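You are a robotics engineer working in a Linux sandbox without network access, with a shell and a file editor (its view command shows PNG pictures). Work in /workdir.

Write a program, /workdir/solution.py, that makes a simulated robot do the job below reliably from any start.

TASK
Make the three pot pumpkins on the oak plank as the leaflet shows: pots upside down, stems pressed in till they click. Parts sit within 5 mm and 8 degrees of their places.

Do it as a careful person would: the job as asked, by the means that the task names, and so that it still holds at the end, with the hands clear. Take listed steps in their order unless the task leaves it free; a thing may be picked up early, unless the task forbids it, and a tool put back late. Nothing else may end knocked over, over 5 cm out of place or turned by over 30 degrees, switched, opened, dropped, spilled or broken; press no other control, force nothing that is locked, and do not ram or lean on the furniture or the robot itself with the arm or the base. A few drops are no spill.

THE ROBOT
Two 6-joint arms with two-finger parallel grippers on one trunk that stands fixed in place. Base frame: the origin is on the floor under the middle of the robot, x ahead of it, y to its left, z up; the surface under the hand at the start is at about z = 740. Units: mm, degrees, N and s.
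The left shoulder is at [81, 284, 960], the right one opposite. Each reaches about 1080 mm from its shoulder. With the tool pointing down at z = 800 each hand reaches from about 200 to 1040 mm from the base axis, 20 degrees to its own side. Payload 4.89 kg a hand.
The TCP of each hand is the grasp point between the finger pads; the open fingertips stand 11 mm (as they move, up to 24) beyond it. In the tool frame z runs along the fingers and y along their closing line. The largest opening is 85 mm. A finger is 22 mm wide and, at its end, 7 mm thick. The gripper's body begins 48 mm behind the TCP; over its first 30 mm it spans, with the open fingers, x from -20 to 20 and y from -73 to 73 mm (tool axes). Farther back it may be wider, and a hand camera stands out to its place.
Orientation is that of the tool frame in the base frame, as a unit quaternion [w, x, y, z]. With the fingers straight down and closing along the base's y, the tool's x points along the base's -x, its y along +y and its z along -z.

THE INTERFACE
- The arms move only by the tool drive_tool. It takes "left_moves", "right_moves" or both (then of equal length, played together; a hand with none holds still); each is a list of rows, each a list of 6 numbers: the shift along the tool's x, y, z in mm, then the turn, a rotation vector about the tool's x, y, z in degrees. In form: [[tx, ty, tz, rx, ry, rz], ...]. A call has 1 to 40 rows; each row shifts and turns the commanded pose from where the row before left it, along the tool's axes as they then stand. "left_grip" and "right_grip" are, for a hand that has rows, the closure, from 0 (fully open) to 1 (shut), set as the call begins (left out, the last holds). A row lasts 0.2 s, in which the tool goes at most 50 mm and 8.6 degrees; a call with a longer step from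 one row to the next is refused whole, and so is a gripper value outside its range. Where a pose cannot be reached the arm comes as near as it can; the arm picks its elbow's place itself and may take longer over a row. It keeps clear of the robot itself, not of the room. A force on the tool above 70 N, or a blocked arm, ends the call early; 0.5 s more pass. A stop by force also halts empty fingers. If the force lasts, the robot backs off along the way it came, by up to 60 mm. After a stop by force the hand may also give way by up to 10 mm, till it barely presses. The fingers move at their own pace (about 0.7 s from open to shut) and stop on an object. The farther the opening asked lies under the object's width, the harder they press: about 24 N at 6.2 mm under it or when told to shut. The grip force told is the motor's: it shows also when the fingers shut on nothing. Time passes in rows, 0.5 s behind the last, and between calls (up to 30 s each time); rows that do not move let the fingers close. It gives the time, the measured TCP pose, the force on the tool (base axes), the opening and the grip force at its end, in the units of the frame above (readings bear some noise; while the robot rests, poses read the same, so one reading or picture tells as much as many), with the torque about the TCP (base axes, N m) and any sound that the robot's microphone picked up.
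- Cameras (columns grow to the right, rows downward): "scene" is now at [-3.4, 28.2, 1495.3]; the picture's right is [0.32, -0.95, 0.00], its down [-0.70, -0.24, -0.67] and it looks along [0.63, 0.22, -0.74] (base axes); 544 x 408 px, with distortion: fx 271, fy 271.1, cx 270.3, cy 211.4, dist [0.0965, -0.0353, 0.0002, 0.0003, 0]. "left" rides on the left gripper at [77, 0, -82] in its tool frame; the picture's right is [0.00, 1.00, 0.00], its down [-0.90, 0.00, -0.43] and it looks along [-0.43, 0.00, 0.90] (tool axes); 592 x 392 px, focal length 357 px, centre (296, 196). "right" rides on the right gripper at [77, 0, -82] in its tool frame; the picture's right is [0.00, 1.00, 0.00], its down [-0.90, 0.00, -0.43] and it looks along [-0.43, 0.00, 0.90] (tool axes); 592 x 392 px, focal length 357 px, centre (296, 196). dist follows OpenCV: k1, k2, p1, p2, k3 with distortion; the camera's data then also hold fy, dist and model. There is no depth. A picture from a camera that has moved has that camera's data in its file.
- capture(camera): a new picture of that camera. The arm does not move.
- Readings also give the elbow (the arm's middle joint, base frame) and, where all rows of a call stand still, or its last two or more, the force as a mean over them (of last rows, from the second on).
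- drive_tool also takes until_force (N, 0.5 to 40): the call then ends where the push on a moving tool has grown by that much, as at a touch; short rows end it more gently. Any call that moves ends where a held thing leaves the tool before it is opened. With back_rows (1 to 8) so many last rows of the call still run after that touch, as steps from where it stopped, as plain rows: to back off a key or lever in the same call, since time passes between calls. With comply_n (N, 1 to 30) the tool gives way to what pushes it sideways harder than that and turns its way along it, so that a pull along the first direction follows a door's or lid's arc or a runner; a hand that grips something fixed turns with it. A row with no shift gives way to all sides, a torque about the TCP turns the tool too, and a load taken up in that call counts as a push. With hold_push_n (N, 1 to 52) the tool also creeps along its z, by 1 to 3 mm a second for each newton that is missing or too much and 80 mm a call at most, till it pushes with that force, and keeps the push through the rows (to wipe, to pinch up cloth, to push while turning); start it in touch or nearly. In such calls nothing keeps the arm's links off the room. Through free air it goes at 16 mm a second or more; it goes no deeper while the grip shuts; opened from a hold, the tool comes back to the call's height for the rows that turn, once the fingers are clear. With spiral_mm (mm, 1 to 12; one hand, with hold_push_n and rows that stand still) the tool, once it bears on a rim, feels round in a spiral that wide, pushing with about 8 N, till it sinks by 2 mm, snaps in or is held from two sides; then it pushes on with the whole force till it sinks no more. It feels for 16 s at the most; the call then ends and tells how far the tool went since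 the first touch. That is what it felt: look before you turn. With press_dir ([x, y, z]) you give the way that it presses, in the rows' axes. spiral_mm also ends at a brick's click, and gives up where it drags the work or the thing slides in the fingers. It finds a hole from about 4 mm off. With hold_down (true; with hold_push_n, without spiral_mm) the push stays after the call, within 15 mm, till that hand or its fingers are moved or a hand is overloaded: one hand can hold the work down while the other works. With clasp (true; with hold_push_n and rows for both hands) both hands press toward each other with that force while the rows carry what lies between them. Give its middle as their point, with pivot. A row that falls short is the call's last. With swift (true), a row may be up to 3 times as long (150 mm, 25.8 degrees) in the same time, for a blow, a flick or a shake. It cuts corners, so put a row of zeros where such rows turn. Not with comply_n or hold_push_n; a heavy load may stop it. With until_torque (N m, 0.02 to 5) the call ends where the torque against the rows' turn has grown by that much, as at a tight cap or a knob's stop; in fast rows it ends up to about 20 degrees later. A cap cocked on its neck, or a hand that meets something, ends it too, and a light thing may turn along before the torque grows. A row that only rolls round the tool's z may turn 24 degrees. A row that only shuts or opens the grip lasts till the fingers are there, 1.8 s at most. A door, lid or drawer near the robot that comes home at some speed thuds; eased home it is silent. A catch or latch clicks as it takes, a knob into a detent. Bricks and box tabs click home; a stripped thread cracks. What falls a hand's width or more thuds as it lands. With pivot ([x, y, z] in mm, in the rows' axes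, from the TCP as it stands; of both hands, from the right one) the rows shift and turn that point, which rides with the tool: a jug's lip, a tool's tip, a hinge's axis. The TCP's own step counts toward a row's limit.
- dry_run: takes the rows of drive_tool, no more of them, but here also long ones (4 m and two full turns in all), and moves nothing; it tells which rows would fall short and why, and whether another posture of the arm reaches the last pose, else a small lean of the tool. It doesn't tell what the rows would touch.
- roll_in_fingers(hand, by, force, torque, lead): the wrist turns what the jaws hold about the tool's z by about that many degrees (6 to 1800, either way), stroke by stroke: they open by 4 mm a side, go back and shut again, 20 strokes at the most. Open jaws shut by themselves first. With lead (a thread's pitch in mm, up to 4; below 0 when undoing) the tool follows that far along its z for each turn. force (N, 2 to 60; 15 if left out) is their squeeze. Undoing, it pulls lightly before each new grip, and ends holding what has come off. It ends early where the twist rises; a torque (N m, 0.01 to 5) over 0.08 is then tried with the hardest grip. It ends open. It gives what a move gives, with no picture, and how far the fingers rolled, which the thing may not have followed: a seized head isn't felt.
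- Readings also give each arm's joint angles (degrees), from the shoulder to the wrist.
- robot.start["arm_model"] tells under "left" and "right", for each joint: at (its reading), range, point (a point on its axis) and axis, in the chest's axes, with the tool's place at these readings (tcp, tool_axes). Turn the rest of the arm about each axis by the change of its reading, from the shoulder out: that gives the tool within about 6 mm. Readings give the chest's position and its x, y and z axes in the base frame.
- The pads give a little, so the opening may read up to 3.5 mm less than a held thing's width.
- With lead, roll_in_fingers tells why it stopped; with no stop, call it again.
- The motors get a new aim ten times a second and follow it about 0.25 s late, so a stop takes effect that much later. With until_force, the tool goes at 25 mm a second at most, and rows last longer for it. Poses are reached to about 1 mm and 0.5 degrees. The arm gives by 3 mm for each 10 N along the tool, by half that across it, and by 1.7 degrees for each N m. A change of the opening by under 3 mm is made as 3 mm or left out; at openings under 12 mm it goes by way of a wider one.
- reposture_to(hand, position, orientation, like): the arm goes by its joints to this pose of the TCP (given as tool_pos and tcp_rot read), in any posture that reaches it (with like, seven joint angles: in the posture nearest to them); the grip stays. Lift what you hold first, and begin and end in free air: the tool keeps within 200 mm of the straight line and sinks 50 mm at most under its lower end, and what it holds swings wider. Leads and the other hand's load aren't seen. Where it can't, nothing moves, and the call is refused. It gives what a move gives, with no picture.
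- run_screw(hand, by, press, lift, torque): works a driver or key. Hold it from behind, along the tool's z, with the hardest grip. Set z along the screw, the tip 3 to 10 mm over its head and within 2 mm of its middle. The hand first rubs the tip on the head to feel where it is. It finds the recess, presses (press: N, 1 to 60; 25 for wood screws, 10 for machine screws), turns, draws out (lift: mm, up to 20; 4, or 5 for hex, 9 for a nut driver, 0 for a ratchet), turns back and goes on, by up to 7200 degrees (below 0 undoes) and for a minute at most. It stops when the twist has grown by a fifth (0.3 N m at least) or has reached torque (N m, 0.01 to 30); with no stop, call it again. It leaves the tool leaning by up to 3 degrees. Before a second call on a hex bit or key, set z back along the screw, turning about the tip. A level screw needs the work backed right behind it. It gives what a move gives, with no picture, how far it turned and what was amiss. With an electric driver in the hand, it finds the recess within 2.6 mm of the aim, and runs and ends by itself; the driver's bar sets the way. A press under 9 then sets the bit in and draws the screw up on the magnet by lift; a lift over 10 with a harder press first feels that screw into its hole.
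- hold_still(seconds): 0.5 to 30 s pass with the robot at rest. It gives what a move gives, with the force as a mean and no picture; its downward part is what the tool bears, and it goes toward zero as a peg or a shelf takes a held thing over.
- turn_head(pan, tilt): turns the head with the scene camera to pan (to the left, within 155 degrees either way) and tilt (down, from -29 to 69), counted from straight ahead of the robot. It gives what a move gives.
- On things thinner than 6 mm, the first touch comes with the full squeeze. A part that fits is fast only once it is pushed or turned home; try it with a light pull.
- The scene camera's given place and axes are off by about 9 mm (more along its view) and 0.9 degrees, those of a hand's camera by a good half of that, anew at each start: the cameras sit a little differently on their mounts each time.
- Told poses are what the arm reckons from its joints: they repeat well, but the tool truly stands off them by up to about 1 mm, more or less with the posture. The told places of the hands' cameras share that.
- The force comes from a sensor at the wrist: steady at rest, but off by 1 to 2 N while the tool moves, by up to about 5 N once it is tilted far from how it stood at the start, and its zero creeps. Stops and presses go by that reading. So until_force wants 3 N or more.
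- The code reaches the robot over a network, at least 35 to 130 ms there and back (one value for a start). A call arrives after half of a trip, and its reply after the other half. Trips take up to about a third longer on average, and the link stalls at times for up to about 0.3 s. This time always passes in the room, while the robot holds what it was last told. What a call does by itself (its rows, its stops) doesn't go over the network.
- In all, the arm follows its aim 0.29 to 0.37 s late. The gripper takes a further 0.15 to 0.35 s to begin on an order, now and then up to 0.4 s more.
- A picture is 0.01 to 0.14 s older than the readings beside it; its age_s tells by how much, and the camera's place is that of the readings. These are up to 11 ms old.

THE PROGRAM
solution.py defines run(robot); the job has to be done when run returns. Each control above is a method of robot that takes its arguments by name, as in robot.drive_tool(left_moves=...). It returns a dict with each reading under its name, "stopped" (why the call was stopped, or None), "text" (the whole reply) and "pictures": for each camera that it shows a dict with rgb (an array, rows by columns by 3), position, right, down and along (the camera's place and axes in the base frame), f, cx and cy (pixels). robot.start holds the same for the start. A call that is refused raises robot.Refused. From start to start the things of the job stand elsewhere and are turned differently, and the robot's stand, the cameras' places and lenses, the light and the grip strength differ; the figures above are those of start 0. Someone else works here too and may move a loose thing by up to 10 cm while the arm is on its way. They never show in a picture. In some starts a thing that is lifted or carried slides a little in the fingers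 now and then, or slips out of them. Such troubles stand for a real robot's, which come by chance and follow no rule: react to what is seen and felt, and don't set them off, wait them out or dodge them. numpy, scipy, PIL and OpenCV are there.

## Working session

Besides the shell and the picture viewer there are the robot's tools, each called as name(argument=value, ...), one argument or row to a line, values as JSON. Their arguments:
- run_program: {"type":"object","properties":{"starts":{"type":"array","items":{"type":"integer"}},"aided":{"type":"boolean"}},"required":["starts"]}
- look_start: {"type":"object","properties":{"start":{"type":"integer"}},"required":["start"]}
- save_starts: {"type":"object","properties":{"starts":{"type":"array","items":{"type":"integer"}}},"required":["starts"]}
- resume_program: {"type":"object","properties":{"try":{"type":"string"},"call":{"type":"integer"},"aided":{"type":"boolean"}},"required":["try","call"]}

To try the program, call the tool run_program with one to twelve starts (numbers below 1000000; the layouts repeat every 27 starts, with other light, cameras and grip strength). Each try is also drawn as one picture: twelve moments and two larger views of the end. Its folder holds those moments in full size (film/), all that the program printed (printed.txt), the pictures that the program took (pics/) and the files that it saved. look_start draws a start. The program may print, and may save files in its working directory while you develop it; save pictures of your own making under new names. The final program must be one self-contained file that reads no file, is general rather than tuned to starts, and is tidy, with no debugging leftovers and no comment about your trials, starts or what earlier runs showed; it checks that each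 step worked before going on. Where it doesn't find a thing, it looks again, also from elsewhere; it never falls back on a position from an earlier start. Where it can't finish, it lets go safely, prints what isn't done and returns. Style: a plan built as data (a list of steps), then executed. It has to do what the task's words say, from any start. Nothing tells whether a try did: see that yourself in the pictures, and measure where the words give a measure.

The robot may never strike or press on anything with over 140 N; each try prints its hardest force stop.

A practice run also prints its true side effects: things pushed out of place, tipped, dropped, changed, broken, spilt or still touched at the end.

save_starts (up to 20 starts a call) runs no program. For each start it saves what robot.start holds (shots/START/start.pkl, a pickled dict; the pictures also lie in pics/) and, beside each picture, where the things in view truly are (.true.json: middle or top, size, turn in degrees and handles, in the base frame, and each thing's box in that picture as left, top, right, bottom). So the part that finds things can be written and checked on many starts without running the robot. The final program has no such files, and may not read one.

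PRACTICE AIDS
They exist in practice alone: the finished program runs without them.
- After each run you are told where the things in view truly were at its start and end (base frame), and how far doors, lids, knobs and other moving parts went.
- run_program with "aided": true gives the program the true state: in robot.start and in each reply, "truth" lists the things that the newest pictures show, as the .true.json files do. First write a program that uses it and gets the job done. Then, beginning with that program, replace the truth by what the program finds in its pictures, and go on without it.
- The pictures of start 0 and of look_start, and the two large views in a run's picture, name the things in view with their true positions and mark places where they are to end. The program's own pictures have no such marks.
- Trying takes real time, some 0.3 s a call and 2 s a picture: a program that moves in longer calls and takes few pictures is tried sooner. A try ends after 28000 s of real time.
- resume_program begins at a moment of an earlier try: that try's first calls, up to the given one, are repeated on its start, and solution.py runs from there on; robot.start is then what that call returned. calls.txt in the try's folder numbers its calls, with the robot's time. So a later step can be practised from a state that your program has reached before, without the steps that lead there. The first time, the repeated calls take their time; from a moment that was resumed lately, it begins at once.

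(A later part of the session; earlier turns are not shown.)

```bash
cd /workdir && cat dev/p4_arm.py dev/p5_bench.py
```

```text
# ---------------------------------------------------------------- the arms

class Stuck(Exception):
    """Something cannot be found, reached or done."""


class Mishap(Exception):
    """Something went otherwise than planned; a fresh look and a new plan may mend it."""


def pointing(azimuth, tilt):
    """The tool pointing down, then tilted toward the azimuth; its camera is on the other side."""
    return turn(Z, azimuth) @ turn(Y, 180 - tilt)


class Arm:
    """An arm with its kinematics, its commanded pose, its camera's correction and its load."""

    def __init__(self, robot, name):
        self.robot, self.name, self.side = robot, name, 1 if name == "left" else -1
        model = robot.start["arm_model"][name]
        points, axes = np.array(model["point"]), np.array(model["axis"])
        self.base = points[0] + robot.start["chest position"]
        self.upper, self.fore = (norm(np.cross(points[b] - points[a], axes[1])) for a, b in ((1, 3), (3, 4)))
        self.offset = abs((points[6] - points[0]) @ axes[1])
        self.wrist = abs((points[6] - points[5]) @ axes[5])
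        self.reach = abs((model["tcp"] - points[5]) @ axes[6])
        self.limits = np.delete(np.array(model["range"]), 2, 0)
        self.reading = robot.start
        self.aim = self.tool
        self.home = shift(500, 560 * self.side, 1120) @ pointing(0, 0)
        self.correction = np.eye(4)
        self.held = self.grip = self.grasp = None

    @property
    def tool(self):
        w, *vector = self.reading[self.name + "_tcp_rot"]
        return pose(self.reading[self.name + "_tool_pos"], Rotation.from_quat([*vector, w]).as_matrix())

    @property
    def gap(self):
        return float(np.clip(self.reading[self.name + "_finger_gap"], 0, WIDEST))

    @property
    def force(self):
        return np.array(self.reading[self.name + "_contact_force"])

    @property
    def at_home(self):
        return norm(self.aim[:3, 3] - self.home[:3, 3]) < 5

    def forward(self, joints):
        """Tool poses, and the elbow and the three wrist joints, for rows of joint angles."""
        q = np.radians(joints)[:, :, None]
        out = np.cos(q[:, 0]) * X - self.side * np.sin(q[:, 0]) * Y
        aside = self.side * np.cross(Z, out)
        forearm = q[:, 1] + q[:, 2]
        tilt = q[:, 3] - forearm
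        ahead, down = np.cos(tilt) * out + np.sin(tilt) * Z, np.sin(tilt) * out - np.cos(tilt) * Z
        links = np.stack([self.upper * (np.sin(q[:, 1]) * out + np.cos(q[:, 1]) * Z),
                          self.fore * (np.sin(forearm) * out + np.cos(forearm) * Z),
                          -self.offset * aside, self.wrist * ahead], 1)
        places = self.base + np.cumsum(links, 1)
        z = np.sin(q[:, 4]) * down - np.cos(q[:, 4]) * aside
        x = -np.cos(q[:, 5]) * ahead - self.side * np.sin(q[:, 5]) * np.cross(ahead, z)
        tools = np.tile(np.eye(4), (len(q), 1, 1))
        tools[:, :3] = np.stack([x, np.cross(z, x), z, places[:, 3] + self.reach * z], -1)
        return tools, places

    def inverse(self, tools):
        """Joint angles, elbow up, for tool poses; NaN out of reach."""
        x, z = tools[:, :3, 0], tools[:, :3, 2]
        wrist = tools[:, :3, 3] - self.reach * z - self.base
        with np.errstate(invalid="ignore"):
            pan = np.arctan2(wrist[:, 1], wrist[:, 0]) + self.side * np.arcsin(self.offset / norm(wrist[:, :2], axis=1))
            out = np.c_[np.cos(pan), np.sin(pan), 0 * pan]
            tilt = np.arctan2((z * out).sum(1), -z[:, 2])
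            ahead = np.cos(tilt)[:, None] * out + np.sin(tilt)[:, None] * Z
            r, h = (wrist * out).sum(1) - self.wrist * np.cos(tilt), wrist[:, 2] - self.wrist * np.sin(tilt)
            elbow = np.arccos((r * r + h * h - self.upper ** 2 - self.fore ** 2) / (2 * self.upper * self.fore))
            lift = np.arctan2(r, h) - np.arctan2(self.fore * np.sin(elbow), self.upper + self.fore * np.cos(elbow))
            yaw = np.arccos(-self.side * (z * np.cross(Z, out)).sum(1))
        roll = np.arctan2(-self.side * (x * np.cross(ahead, z)).sum(1), -(x * ahead).sum(1))
        return np.degrees(np.c_[-self.side * pan, lift, elbow, tilt + lift + elbow, yaw, roll])

    def strain(self, tools):
        """A cost for poses near the joints' ends, stretched out or with the camera at the forearm; infinite beyond."""
        joints = self.inverse(tools)
        places = self.forward(joints)[1]
        forearm, away = unit(places[:, 0] - places[:, 1]), tools[:, :3] @ (84, 0, -94, 1) - places[:, 1]
        apart = norm(away - np.maximum((away * forearm).sum(1, keepdims=True), 0) * forearm, axis=1)
        spare = np.minimum(joints - self.limits[:, 0], self.limits[:, 1] - joints) - (2, 2, 10, 2, 2, 2)
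        spare[:, 4] = 62 - abs(joints[:, 4] - 90)
        spare = np.c_[spare, apart - 90]
        cost = ((1 - np.clip(spare / (6, 6, 30, 6, 6, 6, 30), 0, 1)) ** 2).sum(1) * 2
        return np.where((spare > 0).all(1), cost, np.inf)

    def room(self, tools, gap, solids, load=None):
        """For each tool pose, how much room the arm, the hand and some points that it carries have to spare."""
        points, kept = hand_points(round(gap))
        if load is not None:
            points, kept = np.r_[points, load], np.r_[kept, np.zeros(len(load))]
        points = points @ tools[:, :3, :3].transpose(0, 2, 1) + tools[:, None, :3, 3]
        places = self.forward(self.inverse(tools))[1]
        balls = np.concatenate([places, (places[:, 1:] + places[:, :-1]) / 2], 1)
        links = nearest(solids, balls, 100.0) - (80, 68, 68, 68, 62, 55, 55)
        return np.minimum((nearest(solids, points, 20.0) - kept).min(1), links.min(1))

    def swing(self, start, end, level, straighten):
        """Close poses through which the joints turn evenly from one pose to another.

        level keeps the TCP from dipping; straighten unbends the wrist midway, so that the camera clears the forearm.
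        """
        first, last = self.inverse(np.array([start, end]))
        joints = np.linspace(first, last, int(abs(last - first).max() * 2) + 8)
        if straighten and abs(last - first)[5] > 30:
            joints[:, 4] -= 0.6 * (joints[:, 4] - 90) * np.sin(np.linspace(0, np.pi, len(joints)))
        tools = self.forward(joints)[0]
        if level:
            tools[:, 2, 3] = np.linspace(start[2, 3], end[2, 3], len(tools))
        return tools

    def drive(self, poses, gap=None, **options):
        """One row to each pose in turn; tells whether the arm got through without a stop."""
        if gap is not None:
            options[self.name + "_grip"] = float(np.clip(1 - gap / WIDEST, 0, 1))
        for first in range(0, len(poses), 40):
            way = [self.aim, *poses[first:first + 40]]
            rows = [untwist(inv(a) @ b).round(4).tolist() for a, b in zip(way, way[1:])]
            self.reading = self.robot.drive_tool(**{self.name + "_moves": rows}, **options)
            note_drive(self, way, options)  # DEV
            self.aim = way[-1]
            if self.reading["stopped"]:
                line = np.vstack([straight(a, b, 20) for a, b in zip(way, way[1:])])
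                misses = norm(line[:, :3, 3] - self.tool[:3, 3], axis=1)
                self.aim = line[misses.argmin()] if "until_force" in options and misses.min() < 3 else self.tool
            if self.held and self.gap < 0.5 * self.grasp.width:
                thing, self.held = self.held, None
                thing.pose = None
                thing.last = self.tool[:3, 3]
                raise Mishap(f"the {thing.name} slipped out of the fingers")
            if self.reading["stopped"]:
                return False
        return True

    def slide(self, target, step=20.0, **options):
        """A straight move in rows of at most step mm."""
        change = untwist(inv(self.aim) @ target)
        count = int(max(norm(change[:3]) / step, norm(change[3:]) / 5)) + 1
        return self.drive(straight(self.aim, target, count)[1:], **options)

    def open(self, gap):
        self.drive([self.aim], gap)


def paced(path, pace):
    """Picks from closely spaced poses those for rows that start and end gently; pace 1 is the fastest allowed."""
    steps = inv(path[:-1]) @ path[1:]
    turned = np.degrees(Rotation.from_matrix(steps[:, :3, :3]).magnitude())
    rows = np.r_[0, np.cumsum(np.maximum(norm(steps[:, :3, 3], axis=1) / 47, turned / 8.1) + 1e-9)] / pace
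    count = int(np.ceil(rows[-1] + 1))
    speeds = np.r_[0.5, np.ones(count - 2), 0.5] if count > 2 else np.ones(count)
    at = np.interp(np.cumsum(speeds) / speeds.sum() * rows[-1], rows, np.arange(len(path)))
    before = np.minimum(at.astype(int), len(steps) - 1)
    return np.array([path[i] @ twist(untwist(steps[i]) * (t - i)) for i, t in zip(before, at)])


# --------------------------------------------------------------- the bench

class Thing:
    """A part of the kit and what is known of it.

    pose is None while it is lost; last: where it was then; doubted: where a look has missed it;
    failed: poses of the tool that did not get hold of it.
    """

    def __init__(self, name):
        self.name, self.kind, self.shape = name, KINDS[name], KINDS[name].shape
        self.skin = self.shape.skin(6 if self.kind.grasps else 30)
        self.pose = self.last = self.doubted = None
        self.failed, self.clicked = [], False

    @property
    def middle(self):
        return apply(self.pose, self.shape.box.mean(0))

    def spot(self, offset):
        return self.pose @ shift(*offset)


TABLE_TOP = Block((-1500, -2000, TABLE - 300), (3000, 2000, TABLE))
UNSEEN = Block((-1500, -2000, TABLE), (3000, 2000, TABLE + 130))
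LEAFLET = Block((0, -900, 0), (400, 900, 290))
BACK_ROW = Group([(Block(low, high), (0, 0, 0)) for low, high in (
    ((-20, 225, 0), (400, 900, 45)), ((-30, 400, 0), (400, 900, 125)), ((15, -900, 0), (400, -380, 70)))])
IDLE_HAND = Block((-190, -190, -30), (130, 190, 450))
RISES = (0, 45, 110, 200)
MANNERS = list(itertools.product((True, False), (False, True)))

# Views that cover the kit and suit a calibration: x and y along the board, distance, the tool's azimuth and tilt.
SURVEY = {"left": [(-230, 20, 330, 0, -25), (-120, 50, 280, 60, 10), (0, 110, 280, 0, 15), (30, 110, 280, -75, 10),
                   (60, 120, 270, 165, -20), (170, 50, 280, 75, 5), (260, 0, 320, -30, -25), (170, 20, 250, -120, 0)],
          "right": [(220, 0, 320, 0, -25), (180, 60, 280, 80, 15), (290, 70, 280, 0, 15), (400, -30, 320, 10, -25),
                    (390, 70, 270, 160, -20), (350, 0, 270, -80, 10), (360, -50, 270, 100, 10), (240, -70, 250, -130, 0)]}


def levelled(T, kind):
    """The pose with its z set plumb by a turn about the part's middle."""
    plumb, middle = np.sign(T[2, 2]) * Z, apply(T, kind.shape.box.mean(0))
    return shift(*middle) @ turn(np.cross(T[:3, 2], plumb), angle(T[:3, 2], plumb)) @ shift(*-middle) @ T


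class Bench:
    """What is known of the table, and moving and looking above it."""

    def __init__(self, robot):
        self.robot = robot
        self.arms = [Arm(robot, name) for name in ("left", "right")]
        self.things = {name: Thing(name) for name in KINDS}
        self.board, self.plank = self.things["board"], self.things["plank"]
        self.surroundings = [(UNSEEN, np.eye(4))]

    def fence(self):
        """Keeps the hands off the leaflet behind the plank and off the tools beside it."""
        ahead = shift(*self.plank.pose[:2, 3], TABLE) @ turn(Z, wrap(heading(self.plank.pose[:3, 1]), 180))
        self.surroundings = [(TABLE_TOP, np.eye(4)), (BACK_ROW, ahead), (LEAFLET, ahead @ shift(60) @ turn(Y, 32))]

    def placed(self, *without):
        """The things that stand on the table, as (shape, pose) pairs."""
        loads = [arm.held for arm in self.arms]
        return [(thing.shape, thing.pose) for thing in self.things.values()
                if thing.pose is not None and thing not in without and thing not in loads]

    def obstacles(self, arm, *without):
        idle = [(IDLE_HAND, shift(*other.home[:3, 3])) for other in self.arms if other is not arm]
        return self.placed(*without) + self.surroundings + idle

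    def room(self, arm, tools, gap):
        load = apply(arm.grip, arm.held.skin) if arm.held else None
        return arm.room(tools, gap, self.obstacles(arm), load)

    def route(self, arm, target, gap):
        """Free stretches from where the arm is to the target, the lowest first; None if there are none."""
        def room(tools):
            return np.min([self.room(arm, tools, g) for g in {round(arm.gap), round(gap)}], 0)

        def raised(tool, rise):
            inward = unit((arm.base - tool[:3, 3]) * (1, 1, 0))
            options = np.array([shift(*(rise * (Z + pull * inward))) @ tool for pull in (0, 0.4, 0.8)])
            return options[arm.strain(options).argmin()]

        ends = np.array([arm.aim, target])
        at_ends, cheapest = room(ends), (np.inf, None)
        for rises, manner in itertools.product(sorted(itertools.product(RISES, RISES), key=sum), MANNERS):
            if sum(rises) / 60 >= cheapest[0]:
                break
            corners = [ends[0], *[raised(end, rise) for end, rise in zip(ends, rises) if rise], ends[1]]
            if np.isnan(arm.inverse(np.array(corners))).any():
                continue
            stretches = [arm.swing(a, b, *manner) for a, b in zip(corners, corners[1:])]
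            tools = np.vstack([paced(stretch, 0.3) for stretch in stretches])
            from_ends = norm(tools[:, None, :3, 3] - ends[:, :3, 3], axis=-1)
            if np.isinf(arm.strain(tools[from_ends[:, 0] > 25])).any():
                continue
            wanted, rooms = np.minimum((at_ends + 0.08 * from_ends).min(1), 11) - 1.5, room(tools)
            if (rooms > np.minimum(wanted - 2, 3)).all():
                cost = sum(rises) / 60 + max((wanted - rooms).max(), 0)
                cheapest = min(cheapest, (cost, stretches), key=lambda way: way[0])
        return cheapest[1]

    def travel(self, arm, target, gap=None):
        """Takes the hand to a pose in free air, after sending the other hand out of the way."""
        for other in self.arms:
            if other is not arm and target is not arm.home and not other.at_home:
                self.travel(other, other.home, WIDEST)
        for _ in range(3):
            stretches = self.route(arm, target, arm.gap if gap is None else gap)
            if stretches is None:
                break
            rows = [paced(stretch, 0.75 if arm.held else 1.0) for stretch in stretches]
            through = arm.drive(np.vstack([np.r_[row, row[-1:]] for row in rows]), gap)
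            arm.aim = arm.tool
            miss = untwist(inv(target) @ arm.tool)
            if through and norm(miss[:3]) < 4 and norm(miss[3:]) < 2:
                return
        raise Stuck(f"the {arm.name} hand found no free way")

    def capture(self, arm):
        view = View(self.robot.capture(camera=arm.name)["pictures"][arm.name], arm)
        note_view(self, view)  # DEV
        return view

    def look(self, arm, point, distance, wanted):
        """Takes a picture of a point with the tool turned as nearly as wanted; None where the arm can't."""
        turns = np.array([pointing(azimuth, tilt) for azimuth in range(0, 360, 15) for tilt in range(-55, 50, 10)])
        cameras = turns @ MOUNT
        tools = turns.copy()
        sights = cameras[:, :3, :3] @ unit((0, -0.33 if arm.held else -0.08, 1))
        tools[:, :3, 3] = point - distance * sights - cameras[:, :3, 3]
        costs = arm.strain(tools) + np.degrees(Rotation.from_matrix(turns[:, :3, :3] @ wanted[:3, :3].T).magnitude()) / 20
        gap = arm.gap if arm.held else WIDEST
        for i in np.argsort(costs)[:np.isfinite(costs).sum()]:
            if self.room(arm, tools[i:i + 1], gap)[0] > 10 and self.route(arm, tools[i], gap):
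                self.travel(arm, tools[i], None if arm.held else gap)
                return self.capture(arm)
        return None

    def inspect(self, point, distance, sides=(-60, 60)):
        """Views of a point from several sides, by the hand that is best placed for it."""
        for arm in sorted(self.arms, key=lambda arm: norm((point - arm.base)[:2]) + 150 * arm.at_home):
            views = [self.look(arm, point, distance, pointing(side, 5)) for side in sides]
            if all(views):
                return views
        return []

    def floor(self, points):
        """The height of the table, the board or the plank under each point."""
        heights = np.full(len(points), TABLE)
        for slab in (self.board, self.plank):
            if slab.pose is not None:
                over = (abs(apply(inv(slab.pose), points)[:, :2]) < slab.shape.box[1, :2]).all(1)
                heights[over] = TABLE + slab.kind.top
        return heights

    def judge(self, thing, guess, views, doubt, frame, reach):
        """Fits a thing near a guess; the merit tells how well edges and colours bear the pose out."""
        solids = self.placed(thing) + [(arm.held.shape, arm.tool @ arm.grip) for arm in self.arms
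                                       if arm.held not in (None, thing)]
        result = fit(thing.shape, guess, views, doubt, solids, frame, reach)
        colours = agreement(thing.kind, result.pose, views, solids)
        return result._replace(merit=result.edges * colours ** 0.5 * min(result.points / 100, 1))

    def settle(self, thing, guess, views, play, spin=None):
        """Fits a thing that stands or lies, near a guess that may be off by play mm and by spin degrees."""
        lying = not is_level(guess, 15)
        if not thing.kind.grasps:
            doubt = (play, play, 0.7, 0.1, 0.1, play / 4)
        elif is_level(guess, 0.5):
            doubt = (play, play, play / 2, 0.1, 0.1, spin or 3 * play)
        else:
            doubt = (play, play, play, 3 * play, 3 * play, spin or 3 * play)
        result = self.judge(thing, guess, views, doubt, guess[:3, :3], 1.5 + play)
        return result._replace(pose=self.bedded(thing, result.pose)) if lying else result

    def bedded(self, thing, T):
        """The pose of a lying part, raised or lowered by a little till it just touches what is under it."""
        points = apply(T, thing.shape.skin(2))
        underside = points[points[:, 2] < np.percentile(points[:, 2], 30)]
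        gap = nearest([(TABLE_TOP, np.eye(4)), *self.placed(thing)], underside).min()
        return shift(z=-np.clip(gap, -1.5, 0.7)) @ T

    def recognise(self, thing, guess, views, play):
        """The best fit near a guess, trying look-alike poses; a part stands level unless it clearly leans."""
        kind = thing.kind
        spin = 20 if kind.grasps and len(kind.lookalikes) > 1 else None
        stands = is_level(guess, 15)
        fits = [self.settle(thing, levelled(guess @ move, kind) if stands else guess @ move, views, play, spin)
                for move in kind.lookalikes]
        result = max(fits, key=lambda other: other.merit * other.points)
        if not (stands and kind.grasps):
            return result
        leaning = self.judge(thing, guess, views, (play, play, play, 6, 6, 3 * play), guess[:3, :3], 1.5 + play)
        return leaning if leaning.merit > 1.12 * result.merit else result

    def search(self, thing, views):
        """The fit of a thing, anywhere in the views, that they bear out best."""
        floor = self.floor if thing.kind.grasps else lambda points: TABLE
        others, tried, fits = self.placed(thing), [], []
        known = [apply(T, (RACK if shape is BOARD else shape).skin(10)) for shape, T in others if shape is not PLANK]
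        found = sorted((pair for view in views for pair in proposals(thing.kind, view, floor, known)), key=lambda f: -f[0])
        for _, guess in found:
            ends = apply(guess, thing.shape.box * (Z if thing.kind.grasps else X))
            if any(norm(ends - old, axis=1).max() < 9 for old in tried):
                continue
            if np.mean(nearest(others, apply(guess, thing.skin)) < -3) > 0.2:
                continue
            if any(shape is thing.shape and norm(T[:3, 3] - guess[:3, 3]) < 30 for shape, T in others):
                continue
            tried.append(ends)
            fits.append(self.settle(thing, guess, views, 4))
            note("    try", round(_, 2), apply(guess, thing.shape.box.mean(0)), round(fits[-1].merit, 2), fits[-1].points)  # DEV
            if len(tried) == 8:
                break
        return self.recognise(thing, max(fits, key=lambda result: result.merit).pose, views, 4) if fits else Fit()

    def measure(self, thing, guess):
        """Looks closely at where a thing is thought to be, and takes down its pose if it is there or near by."""
        distance = min(150 + 0.6 * norm(np.ptp(thing.shape.box, axis=0)), 430)
        all_round = isinstance(thing.shape, Twig)
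        for sides in ((-60, 60), (-120, 0, 120)):
            thing.last = apply(guess, thing.shape.box.mean(0))
            views = self.inspect(thing.last, distance, (-135, -45, 45, 135) if all_round else sides)
            result = self.recognise(thing, guess, views, 3)
            note_fit("measure", thing, result)  # DEV
            if result.merit > thing.kind.sure:
                thing.pose = result.pose
                return True
            result = self.search(thing, views)
            note_fit("search near", thing, result)  # DEV
            if result.merit > 0.75 * thing.kind.sure:
                guess = result.pose
        if not thing.clicked:
            thing.pose = None
        return False

    def find(self, thing):
        """Measures a thing where it was last seen; if it is gone, searches the table from there outward."""
        if thing.pose is not None and self.measure(thing, thing.pose):
            return
        if thing.clicked:
            raise Stuck(f"the {thing.name} was not seen on its pot")
        last = self.board.middle if thing.last is None else thing.last
        spots = [self.board.spot((x, y, 0))[:3, 3] for x in (-330, -110, 110, 330, 520) for y in (-40, 170)]
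        for spot in [last * (1, 1, 0) + TABLE * Z] + sorted(spots, key=lambda spot: norm(spot - last)):
            result = self.search(thing, self.inspect(spot, 350))
            note_fit("search", thing, result)  # DEV
            if result.merit > 0.75 * thing.kind.sure and self.measure(thing, result.pose):
                return
        raise Stuck(f"the {thing.name} was not found")

    def survey(self):
        """Finds the board and the plank, calibrates both cameras on the way and finds the parts."""
        left, right = self.arms
        for x in (710, 850, 580):
            views = [self.look(arm, np.array([x, y, TABLE]), 530, pointing(0, 0)) for arm, y in ((right, 70), (left, 280))]
            fits = [self.search(slab, list(filter(None, views))) for slab in (self.board, self.plank)]
            note_fit("first", self.board, fits[0]); note_fit("first", self.plank, fits[1])  # DEV
            if min(result.merit for result in fits) > 0.5 * SURE:
                break
        else:
            raise Stuck("the board and the plank were not found")
        self.board.pose, self.plank.pose = (result.pose for result in fits)
        self.fence()
        across = shift(*self.board.pose[:2, 3], TABLE) @ turn(Z, wrap(heading(self.board.pose[:3, 1]), 180) - 90)
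        views = []
        for arm in self.arms:
            own = []
            for extra in (0, 30, -30):
                own += filter(None, (self.look(arm, apply(across, (x, y, 10)), distance, pointing(azimuth + extra, tilt))
                                     for x, y, distance, azimuth, tilt in SURVEY[arm.name]))
                if calibrate(arm, own):
                    break
            views += own
        self.take_stock(views)

    def take_stock(self, views):
        """Fits the slabs, then the parts that belong on the board's spots, then searches for the others."""
        for slab in (self.board, self.plank):
            slab.pose = self.recognise(slab, self.settle(slab, slab.pose, views, 10).pose, views, 4).pose
        self.fence()
        stock = {self.things[name]: shift(*spot) @ KINDS[name].rests[0] for name, spot in STOCK.items()}
        self.board.pose = max((self.board.pose @ turn(Z, flip) for flip in (0, 180)),
                              key=lambda T: sum(agreement(thing.kind, T @ at, views) for thing, at in stock.items()))
        for thing, at in stock.items():
            thing.pose = self.board.pose @ at
        result = self.settle(self.board, self.board.pose, views, 3)
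        self.board.pose = result.pose
        note_fit("stock", self.board, result); note_fit("stock", self.plank, self.settle(self.plank, self.plank.pose, views, 1))  # DEV
        for thing in self.things.values():
            if thing.kind.grasps:
                result = self.settle(thing, thing.pose, views, 2) if thing in stock else self.search(thing, views[-8:])
                thing.pose = result.pose if result.merit > thing.kind.sure else None
                note_fit("stock", thing, result)  # DEV
        for thing in self.things.values():
            if thing.pose is None:
                self.find(thing)
```

```bash
cd /workdir && cat dev/p6_plan.py dev/p7_work.py
```

```text
# ------------------------------------------------------------- the planner

STAND_OFF, HOVER, ROOMY = 55.0, 30.0, 4.0

# pick and place are poses of the tool; target is the part's pose at place; last tells that it is the goal;
# room is what the hand has to spare at the pick.
Leg = namedtuple("Leg", "arm grasp pick place target last room")


def resting_places(bench, thing):
    """Free poses on the board in which a part can wait for another grasp."""
    kind, board = thing.kind, bench.board
    balance = shift(*-np.clip(thing.shape.box.mean(0) * Y, 0, 1.3))
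    poses = [board.spot(spot) @ turn(Z, spin) @ balance for spot in kind.stands for spin in range(0, kind.period or 1, 15)]
    on_side = kind.rests[-1]
    if not is_level(on_side, 15):
        up = thing.pose[2, :3]
        on_side = grounded(thing.shape, on_side @ turn(Z, heading(on_side[2]) - heading(up)))
        poses += [board.spot((x, y, BOARD_TOP)) @ turn(Z, azimuth) @ on_side
                  for x in range(-330, 10, 55 if kind.stands else 22) for y in (-35, 20) for azimuth in range(0, 360, 20)]
    if not kind.stands:
        poses += [board.spot((x, y, BOARD_TOP)) for x in range(-330, 10, 55) for y in (-35, 20)]
    others = bench.placed(thing, board)
    return [T for T in poses if nearest(others, apply(T, thing.skin), 30.0).min() > (8 if is_level(T, 15) else 12)]


def crowding(room):
    """The cost of little room; where nothing else will do, the fingers may brush what is near."""
    return np.where(room < -2.5, np.inf, 0.5 * np.maximum(ROOMY - room, 0) + 6 * np.maximum(0.5 - room, 0))


class Planner:
    """Finds the cheapest chain of picks and places that takes a part to one of some goals.

    A node is a station (a pose of the part), an arm, a grasp and a turn of the part that makes no difference.
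    All nodes are priced roughly at once; the room around the whole hand is checked when a chain uses them.
    """
    LEG_COST = 4.0

    def __init__(self, bench, thing, goals):
        self.bench, self.thing = bench, thing
        self.holder = next((arm for arm in bench.arms if arm.held is thing), None)
        self.grasps = list(thing.kind.grasps)
        if self.holder:
            self.grasps.append(self.holder.grasp._replace(tool=inv(self.holder.grip)))
        rests = resting_places(bench, thing)
        self.stations = np.array([thing.pose, *rests, *(T for T, _ in goals)])
        self.endings = np.r_[np.full(1 + len(rests), np.inf), [cost for _, cost in goals]]
        if not goals:
            self.endings[1:] = 0
        seen_turn = np.array([is_level(T, 15) or not thing.kind.period or not goals for T in self.stations])
        self.may_finish = np.where(seen_turn, 0, np.inf)
        self.spins = np.array([turn(Z, spin) for spin in range(0, 360, thing.kind.period or 15)])
        self.tools = self.stations[:, None, None] @ (self.spins @ np.array([g.tool for g in self.grasps])[:, None])
        self.prices, rooms = self.price()
        for tool in thing.failed:
            self.prices[0] += 3 * (abs(self.tools[0] - tool).max(-2) < (0.2, 0.2, 0.2, 8)).all(-1)
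        self.costs = self.prices + crowding(rooms)[:, None]
        self.checked = set()
        if self.holder:
            node = 0, bench.arms.index(self.holder), len(self.grasps) - 1, 0
            self.costs[0], self.costs[node] = np.inf, 0
            self.checked.add(node)

    def price(self):
        """What each node costs by reach, tilt and view, and the room at the corners of its hand."""
        tilt = np.degrees(np.arccos(np.clip(-self.tools[..., 2, 2], -1, 1)))
        sight = np.degrees(np.arcsin(self.tools[..., 2, :3] @ unit(MOUNT[:3, 3])))
        upright = (tilt < 78) & (sight > -25)
        tools = self.tools[upright]
        strain, rooms = np.full((len(self.bench.arms), *tilt.shape), np.inf), np.zeros(tilt.shape)
        for arm, own in zip(self.bench.arms, strain):
            own[upright] = np.max([arm.strain(T) for T in (tools, tools @ shift(z=-STAND_OFF), shift(z=HOVER) @ tools)], 0)
        corners = np.array([hand_corners(round(grasp.width), round(grasp.opening)) for grasp in self.grasps])
        solids = self.bench.placed(self.thing) + self.bench.surroundings
        for station, usable in enumerate(np.isfinite(strain.min(0))):
            tools, points = self.tools[station][usable], corners[usable.nonzero()[0]]
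            points = points @ tools[:, :3, :3].transpose(0, 2, 1) + tools[:, None, :3, 3]
            rooms[station][usable] = nearest(solids, points, ROOMY).min(1)
        return np.moveaxis(strain + (tilt / 50) ** 2 + np.maximum(1 - sight / 35, 0) ** 2, 0, 1), rooms

    def room(self, node):
        """The least room of the hand while it comes to a grasp, shuts and lifts."""
        station, side, grasp, spin = node
        arm, tool, grasp = self.bench.arms[side], self.tools[station, grasp, spin], self.grasps[grasp]
        others = self.bench.obstacles(arm, self.thing)
        every = others + [(self.thing.shape, self.stations[station])]
        backed = np.array([tool @ shift(z=-back) for back in (0, 12, 28, STAND_OFF)])
        lifted = np.array([shift(z=rise) @ tool for rise in (0, 12, HOVER)])
        least = np.inf
        for tools, gap, solids in ((lifted[:1], grasp.width, others), (backed, grasp.opening, every),
                                   (lifted[1:], grasp.width, others), (backed[-1:], WIDEST, every)):
            if least > -2.5:
                least = min(least, arm.room(tools, gap, solids).min())
        return least

    def cheapest(self, costs):
        """The cheapest chain of up to four legs, as (station, arm, grasp) at each pick and place."""
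        extra = self.LEG_COST + np.array([grasp.cost for grasp in self.grasps])
        stations = np.arange(len(costs))

        def leg_from(totals):
            picks = totals[:, None, None] + costs
            places = (picks.min(0) + extra + costs).reshape(len(costs), -1)
            sides, grasps = np.unravel_index(places.argmin(1), costs.shape[1:])
            return places.min(1), np.c_[picks.argmin(0)[sides, grasps], stations, sides, grasps]

        totals, legs, winner = np.where(stations == 0, 0, np.inf), [], (np.inf, None)
        while len(legs) < 4 and totals.min() + self.LEG_COST < winner[0]:
            ends, last = leg_from(totals + self.may_finish)
            chain = [last[(ends + self.endings).argmin()]]
            for earlier in legs[::-1]:
                chain.insert(0, earlier[chain[0][0]])
            winner = min(winner, ((ends + self.endings).min(), chain), key=lambda pair: pair[0])
            totals, earlier = leg_from(totals)
            totals[0] = np.inf
            totals[np.isfinite(self.endings)] = np.inf
            legs.append(earlier)
        return winner[1]

    def legs(self):
        costs = self.costs.min(-1)
        while chain := self.cheapest(costs):
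            nodes = [(station, side, grasp, self.costs[station, side, grasp].argmin())
                     for pick, place, side, grasp in chain for station in (pick, place)]
            fresh = [node for node in nodes if node not in self.checked]
            if not fresh:
                note("plan", self.thing.name, len(self.checked), [(n[0], "LR"[n[1]], n[2], round(float(self.costs[n]), 1), round(float(self.room(n)), 1), round(angle(self.tools[n[0], n[2], n[3]][:3, 2], -Z))) for n in np.array(nodes).tolist() for n in [tuple(n)]])  # DEV
                return [self.leg(pick, place) for pick, place in zip(nodes[::2], nodes[1::2])]
            for node in fresh:
                self.checked.add(node)
                self.costs[node] = self.prices[node] + crowding(self.room(node))
                costs[node[:3]] = self.costs[node[:3]].min()
        raise Stuck(f"no grasp takes the {self.thing.name} to its place")

    def leg(self, pick, place):
        first, second = (self.tools[station, grasp, spin] for station, _, grasp, spin in (pick, place))
        target = second @ inv(first) @ self.stations[pick[0]]
        return Leg(self.bench.arms[pick[1]], self.grasps[pick[2]], first, second, target,
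                   self.endings[place[0]] < np.inf, self.room(pick))


# ---------------------------------------------------------------- handling

CLEAR = 0.36
HARDEST_PUSH = 33.0


class Handler:
    """Picks, carries and places single parts, checking each move by sight and touch."""

    def __init__(self, bench):
        self.bench = bench

    def confirm(self, thing, view):
        """Checks in one view that a thing is still where it was, and refines its pose.

        A doubt is not raised twice for one place: the thing has been measured there again in between.
        """
        result = self.bench.settle(thing, thing.pose, [view], 1.5, spin=1.5)
        note_fit("confirm", thing, result)  # DEV
        if result.points < 25:
            return True
        if result.edges > CLEAR and norm(result.pose[:3, 3] - thing.pose[:3, 3]) < 5:
            thing.pose = result.pose
            return True
        before, thing.doubted = thing.doubted, thing.middle
        return before is not None and norm(before - thing.middle) < 2.5

    def check_hold(self, arm, view):
        """Measures how the part sits in the fingers; gives how far it has slid.

        The pads may have turned it a little, and it may have slid down between them.
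        """
        thing, before = arm.held, arm.grip
        pinch, down = shift(z=fingertip(arm.grasp.width) - 5), unit(-view.tool[2, :3] * (1, 0, 1))
        turns = [turn(Z, 5), turn(Z, -5)] + [turn(before[:3, 2], spin) for spin in (-15, 15) if thing.kind.period]
        slides = [shift(*(far * down + aside * np.cross(Y, down))) @ turn(Y, swing)
                  for far, aside, swing in itertools.product((0, 6, 12, 19, 26), (0, -6, 6), (0, -18, 18))]

        def tried(move):
            guess = view.tool @ pinch @ move @ inv(pinch) @ before
            return self.bench.judge(thing, guess, [view], (2, 1, 2, 2.5, 6, 4), view.tool[:3, :3], 6)

        def worth(other):
            return other.edges * min(other.points / (0.7 * unmoved.points + 1), 1)

        result = unmoved = tried(np.eye(4))
        note_fit("hold", thing, result, inv(view.tool) @ result.pose @ inv(before))  # DEV
        for moves, enough, margin in ((turns, 1.8 * CLEAR, 1.1), (slides, 1.5 * CLEAR, 1.3)):
            if result.edges < enough:
                other = max(map(tried, moves), key=worth)
                result = other if worth(other) > margin * result.edges else result
        if result is not unmoved: note_fit("hold wide", thing, result, inv(view.tool) @ result.pose @ inv(before))  # DEV
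        if result.edges > CLEAR and result.points > 15:
            arm.grip = inv(view.tool) @ result.pose
        return norm(arm.grip[:3, 3] - before[:3, 3]) + 0.5 * angle(arm.grip[:3, 2], before[:3, 2])

    def withdraw(self, arm, opening):
        """Opens the fingers and takes the hand back along them."""
        arm.held = None
        arm.open(opening)
        arm.slide(arm.aim @ shift(z=-STAND_OFF), 8)

    def pick(self, thing, leg):
        """Looks at a part from close by, grips it and lifts it."""
        bench, arm, grasp = self.bench, leg.arm, leg.grasp
        relative = inv(thing.pose) @ leg.pick
        thing.failed.append(leg.pick)
        bench.travel(arm, leg.pick @ shift(z=-STAND_OFF), WIDEST)
        if not self.confirm(thing, bench.capture(arm)):
            raise Mishap(f"the {thing.name} is not where it was")
        tool = thing.pose @ relative
        arm.slide(tool @ shift(z=-STAND_OFF + 2), gap=grasp.opening)
        arm.open(grasp.opening)
        near = tool @ shift(z=-9)
        reached = (arm.drive(np.r_[straight(arm.aim, near, 9)[1:], straight(near, tool, 5)[1:]], until_force=6)
                   or norm(arm.tool[:3, 3] - tool[:3, 3]) < 2)
        if reached:
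            arm.open(0)
        if not reached or not -5 < arm.gap - grasp.width < 4:
            self.withdraw(arm, min(grasp.opening + 4, WIDEST))
            raise Mishap(f"the fingers missed the {thing.name}")
        arm.held, arm.grasp = thing, grasp._replace(width=min(arm.gap + 1, WIDEST))
        arm.grip = inv(arm.tool) @ thing.pose
        arm.grip[1, 3] = inv(relative)[1, 3]
        arm.slide(shift(z=HOVER) @ arm.aim, 6)
        if self.check_hold(arm, bench.capture(arm)) > HOVER / 2 and not isinstance(thing.shape, Sheet):
            raise Mishap(f"the {thing.name} stayed behind as the hand rose")
        thing.failed.pop()

    def hover(self, leg, support):
        """Brings the held part over its target and looks at both; gives the target, or None if the part has slid."""
        bench, arm, before = self.bench, leg.arm, support.pose
        bench.travel(arm, shift(z=HOVER) @ leg.place)
        view = bench.capture(arm)
        if self.check_hold(arm, view) > 4:
            return None
        if not self.confirm(support, view) and support is not bench.board:
            raise Mishap(f"the {support.name} is not where it was")
        moved = support.pose @ inv(before) @ leg.target
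        return pose(moved[:3, 3], leg.target[:3, :3])

    def lower(self, arm, target, beyond, allowed, fasten=lambda arm: True):
        """Lowers the held part to its target and a little beyond, till it touches, and fastens it there.

        It may stop allowed mm short; a peg that stops higher or does not go home tries round about its hole.
        """
        thing = arm.held
        pegged = thing.kind.stands is RACK_SPOTS and is_level(target, 15)
        free = max(8.0, 3 - thing.shape.box[0, 2])
        heights = np.r_[np.arange(HOVER - 5, free, -4.0), np.linspace(free, -beyond, int((free + beyond) / 1.2) + 1)]
        for aside in [0 * Z, *2.8 * ring(6)[[0, 3, 1, 4, 2, 5] if pegged else []]]:
            tool = shift(*aside) @ target @ inv(arm.grip)
            arm.slide(shift(z=HOVER - 2) @ tool, 6)
            arm.aim = arm.tool
            arm.drive([shift(z=height) @ tool for height in heights], until_force=4.5)
            height = (arm.tool - tool)[2, 3]
            note("lowered", arm.held.name, round(height, 1), aside)  # DEV
            if height < allowed and fasten(arm):
                thing.pose = target
                return self.withdraw(arm, arm.grasp.opening)
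            arm.slide(shift(z=HOVER - height) @ arm.aim, 6)
        raise Mishap(f"the {thing.name} met something on its way down")

    def push(self, arm):
        """Pushes the held stem down harder and harder till it clicks, then eases off; tells whether it clicked."""
        thing, touch, slack = arm.held, arm.tool[2, 3], (arm.aim - arm.tool)[2, 3]
        for _ in range(12):
            thing.clicked = any(sound in arm.reading["text"] for sound in ("snap", "click"))
            if thing.clicked or norm(arm.force) > HARDEST_PUSH or touch - arm.tool[2, 3] > 7:
                break
            arm.slide(shift(z=-2.5) @ arm.aim, 0.9)
        note("pressed", thing.name, thing.clicked, arm.force, round(touch - arm.tool[2, 3], 1))  # DEV
        arm.slide(shift(z=slack - (arm.aim - arm.tool)[2, 3]) @ arm.aim, 3)
        thing.clicked |= any(sound in arm.reading["text"] for sound in ("snap", "click"))
        return thing.clicked

    def set_down(self, arm, target):
        self.lower(arm, target, 0.5 if isinstance(arm.held.shape, Sheet) else 2.0, 3.5 if is_level(target, 15) else 8.0)

    def press_home(self, arm, target):
        self.lower(arm, target, 0.0, 7.5, self.push)

    def let_go(self):
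        """Lowers whatever a hand still holds till it touches, and releases it."""
        for arm in self.bench.arms:
            if thing := arm.held:
                height = apply(arm.tool @ arm.grip, thing.skin)[:, 2].min() - TABLE
                arm.slide(shift(z=-height) @ arm.aim, 3, until_force=4.5)
                thing.pose = arm.tool @ arm.grip
                self.withdraw(arm, arm.grasp.opening)

    def deliver(self, thing, goals, support, finish):
        """Takes a held part to a goal and finishes it there, or else sets it down on the board."""
        for _ in range(5):
            try:
                leg = Planner(self.bench, thing, goals).legs()[0]
                last = bool(leg.last and goals)
                target = self.hover(leg, support if last else self.bench.board)
                if target is not None:
                    return (finish if last else self.set_down)(leg.arm, target)
            except (Mishap, Stuck) as trouble:
                note("mishap in hand:", trouble)  # DEV
                if not any(arm.held for arm in self.bench.arms):
                    raise
                goals = []
        self.let_go()


# ---------------------------------------------------------------- the plan

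# picture: the leaflet's step; boss: counted from the plank's end with the largest one; turn: against the plank.
Step = namedtuple("Step", "picture action part boss turn", defaults=(0,))

PLAN = [
    Step(2, "set_down", "large pot", 0),
    Step(2, "set_down", "middle pot", 1),
    Step(2, "set_down", "little pot", 2),
    Step(3, "set_down", "first collar", 0),
    Step(3, "set_down", "second collar", 1),
    Step(3, "set_down", "third collar", 2),
    Step(4, "set_down", "green leaf", 0, turn=150),
    Step(4, "set_down", "yellow leaf", 1, turn=200),
    Step(4, "set_down", "red leaf", 2, turn=165),
    Step(5, "press_home", "birch stem", 0),
    Step(5, "press_home", "cork stem", 1),
    Step(5, "press_home", "knob stem", 2),
]
ATTEMPTS = 10


def beneath(step):
    """The steps whose parts lie under a step's part, from the pot upward."""
    return [other for other in PLAN if other.boss == step.boss and other.picture < step.picture]


class Builder:
    """Carries out the steps of the plan, each till the cameras confirm it."""

    def __init__(self, robot):
        self.bench = Bench(robot)
        self.things, self.handler, self.done = self.bench.things, Handler(self.bench), set()

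    def support(self, step):
        """The thing that decides where a part belongs: its pot, or for a pot the plank."""
        return next((self.things[other.part] for other in beneath(step)), self.bench.plank)

    def goal(self, step):
        T = self.bench.plank.spot(BOSS_SPOTS[step.boss]) @ shift(z=sum(KINDS[other.part].top for other in beneath(step)))
        if beneath(step):
            T[:2, 3] = self.support(step).pose[:2, 3]
        return T @ turn(Z, step.turn)

    def sits(self, step, millimetres=2.3, degrees=4.5):
        """Looks at a part afresh; tells whether it is in its place and, if it is a stem, has clicked."""
        thing = self.things[step.part]
        self.bench.find(thing)
        off = inv(self.goal(step)) @ thing.pose
        twisted = abs(wrap(heading(off[:, 0]), thing.kind.period)) if thing.kind.period else 0
        note("sits?", step.part, off[:3, 3], round(angle(off[:3, 2], Z), 1), round(twisted, 1))  # DEV
        return (norm(off[:2, 3]) < millimetres and abs(off[2, 3]) < millimetres + 0.7
                and max(angle(off[:3, 2], Z), twisted) < degrees and (thing.clicked or step.action == "set_down"))

    def prepare(self, step):
        """Measures what a part goes on, and puts that right first if it has left its place."""
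        self.bench.find(self.support(step))
        for other in beneath(step)[-1:]:
            if not self.sits(other, 2.8, 5.5):
                self.done.discard(other)
                self.carry_out(other)

    def carry_out(self, step, least_room=-np.inf):
        """Moves a part, grasp by grasp, till it sits; gives up at once if the hand has less room than asked."""
        thing, handler = self.things[step.part], self.handler
        drops = (0, 2, 4) if isinstance(thing.shape, Sheet) else (0,)
        self.prepare(step)
        if thing.pose is None or step.action == "press_home":
            self.bench.find(thing)
        for _ in range(ATTEMPTS):
            goals = [(shift(z=drop) @ self.goal(step), 0.4 * drop) for drop in drops]
            leg = Planner(self.bench, thing, goals).legs()[0]
            if leg.room < least_room:
                raise Stuck(f"there is too little room round the {thing.name}")
            least_room, doubted = -np.inf, self.support(step).doubted
            try:
                handler.pick(thing, leg)
                handler.deliver(thing, goals, self.support(step), getattr(handler, step.action))
            except (Mishap, Stuck) as trouble:
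                note("mishap:", trouble)  # DEV
                handler.let_go()
            if self.support(step).doubted is not doubted:
                self.prepare(step)
            if self.sits(step, *((4.5, 7.5) if thing.clicked else ())):
                self.done.add(step)
                return
            if thing.clicked:
                break
        raise Stuck(f"the {thing.name} did not come to sit in its place")

    def build(self):
        """Goes through the leaflet's pictures in order; within one, a part that is hemmed in waits for the others."""
        for _, steps in itertools.groupby(PLAN, key=lambda step: step.picture):
            steps, troubles = list(steps), {}
            for least_room, step in itertools.product((0.8, -np.inf, -np.inf), steps):
                try:
                    if step not in self.done and not self.things[step.part].clicked:
                        note("STEP", step, "call", _T["calls"])  # DEV
                        self.carry_out(step, least_room)
                except (Mishap, Stuck) as trouble:
                    note("postponed:", trouble)  # DEV
                    troubles[step] = str(trouble)
            if not self.done.issuperset(steps):
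                raise Stuck("; ".join(text for step, text in troubles.items() if step not in self.done))

    def clear_hands(self):
        self.handler.let_go()
        for arm in self.bench.arms:
            try:
                if not arm.at_home:
                    self.bench.travel(arm, arm.home)
            except Stuck:
                arm.slide(shift(z=120) @ arm.aim, until_force=10)


def run(robot):
    robot = Counted(robot)  # DEV
    builder = Builder(robot)
    try:
        builder.bench.survey()
        builder.build()
    except (Stuck, Mishap, robot.Refused) as trouble:
        print(f"Stopped: {trouble}.")
    builder.clear_hands()
    left = [step.part for step in PLAN if step not in builder.done]
    print(f"Not done: {', '.join(left)}." if left else "The three pumpkins are made.")
```

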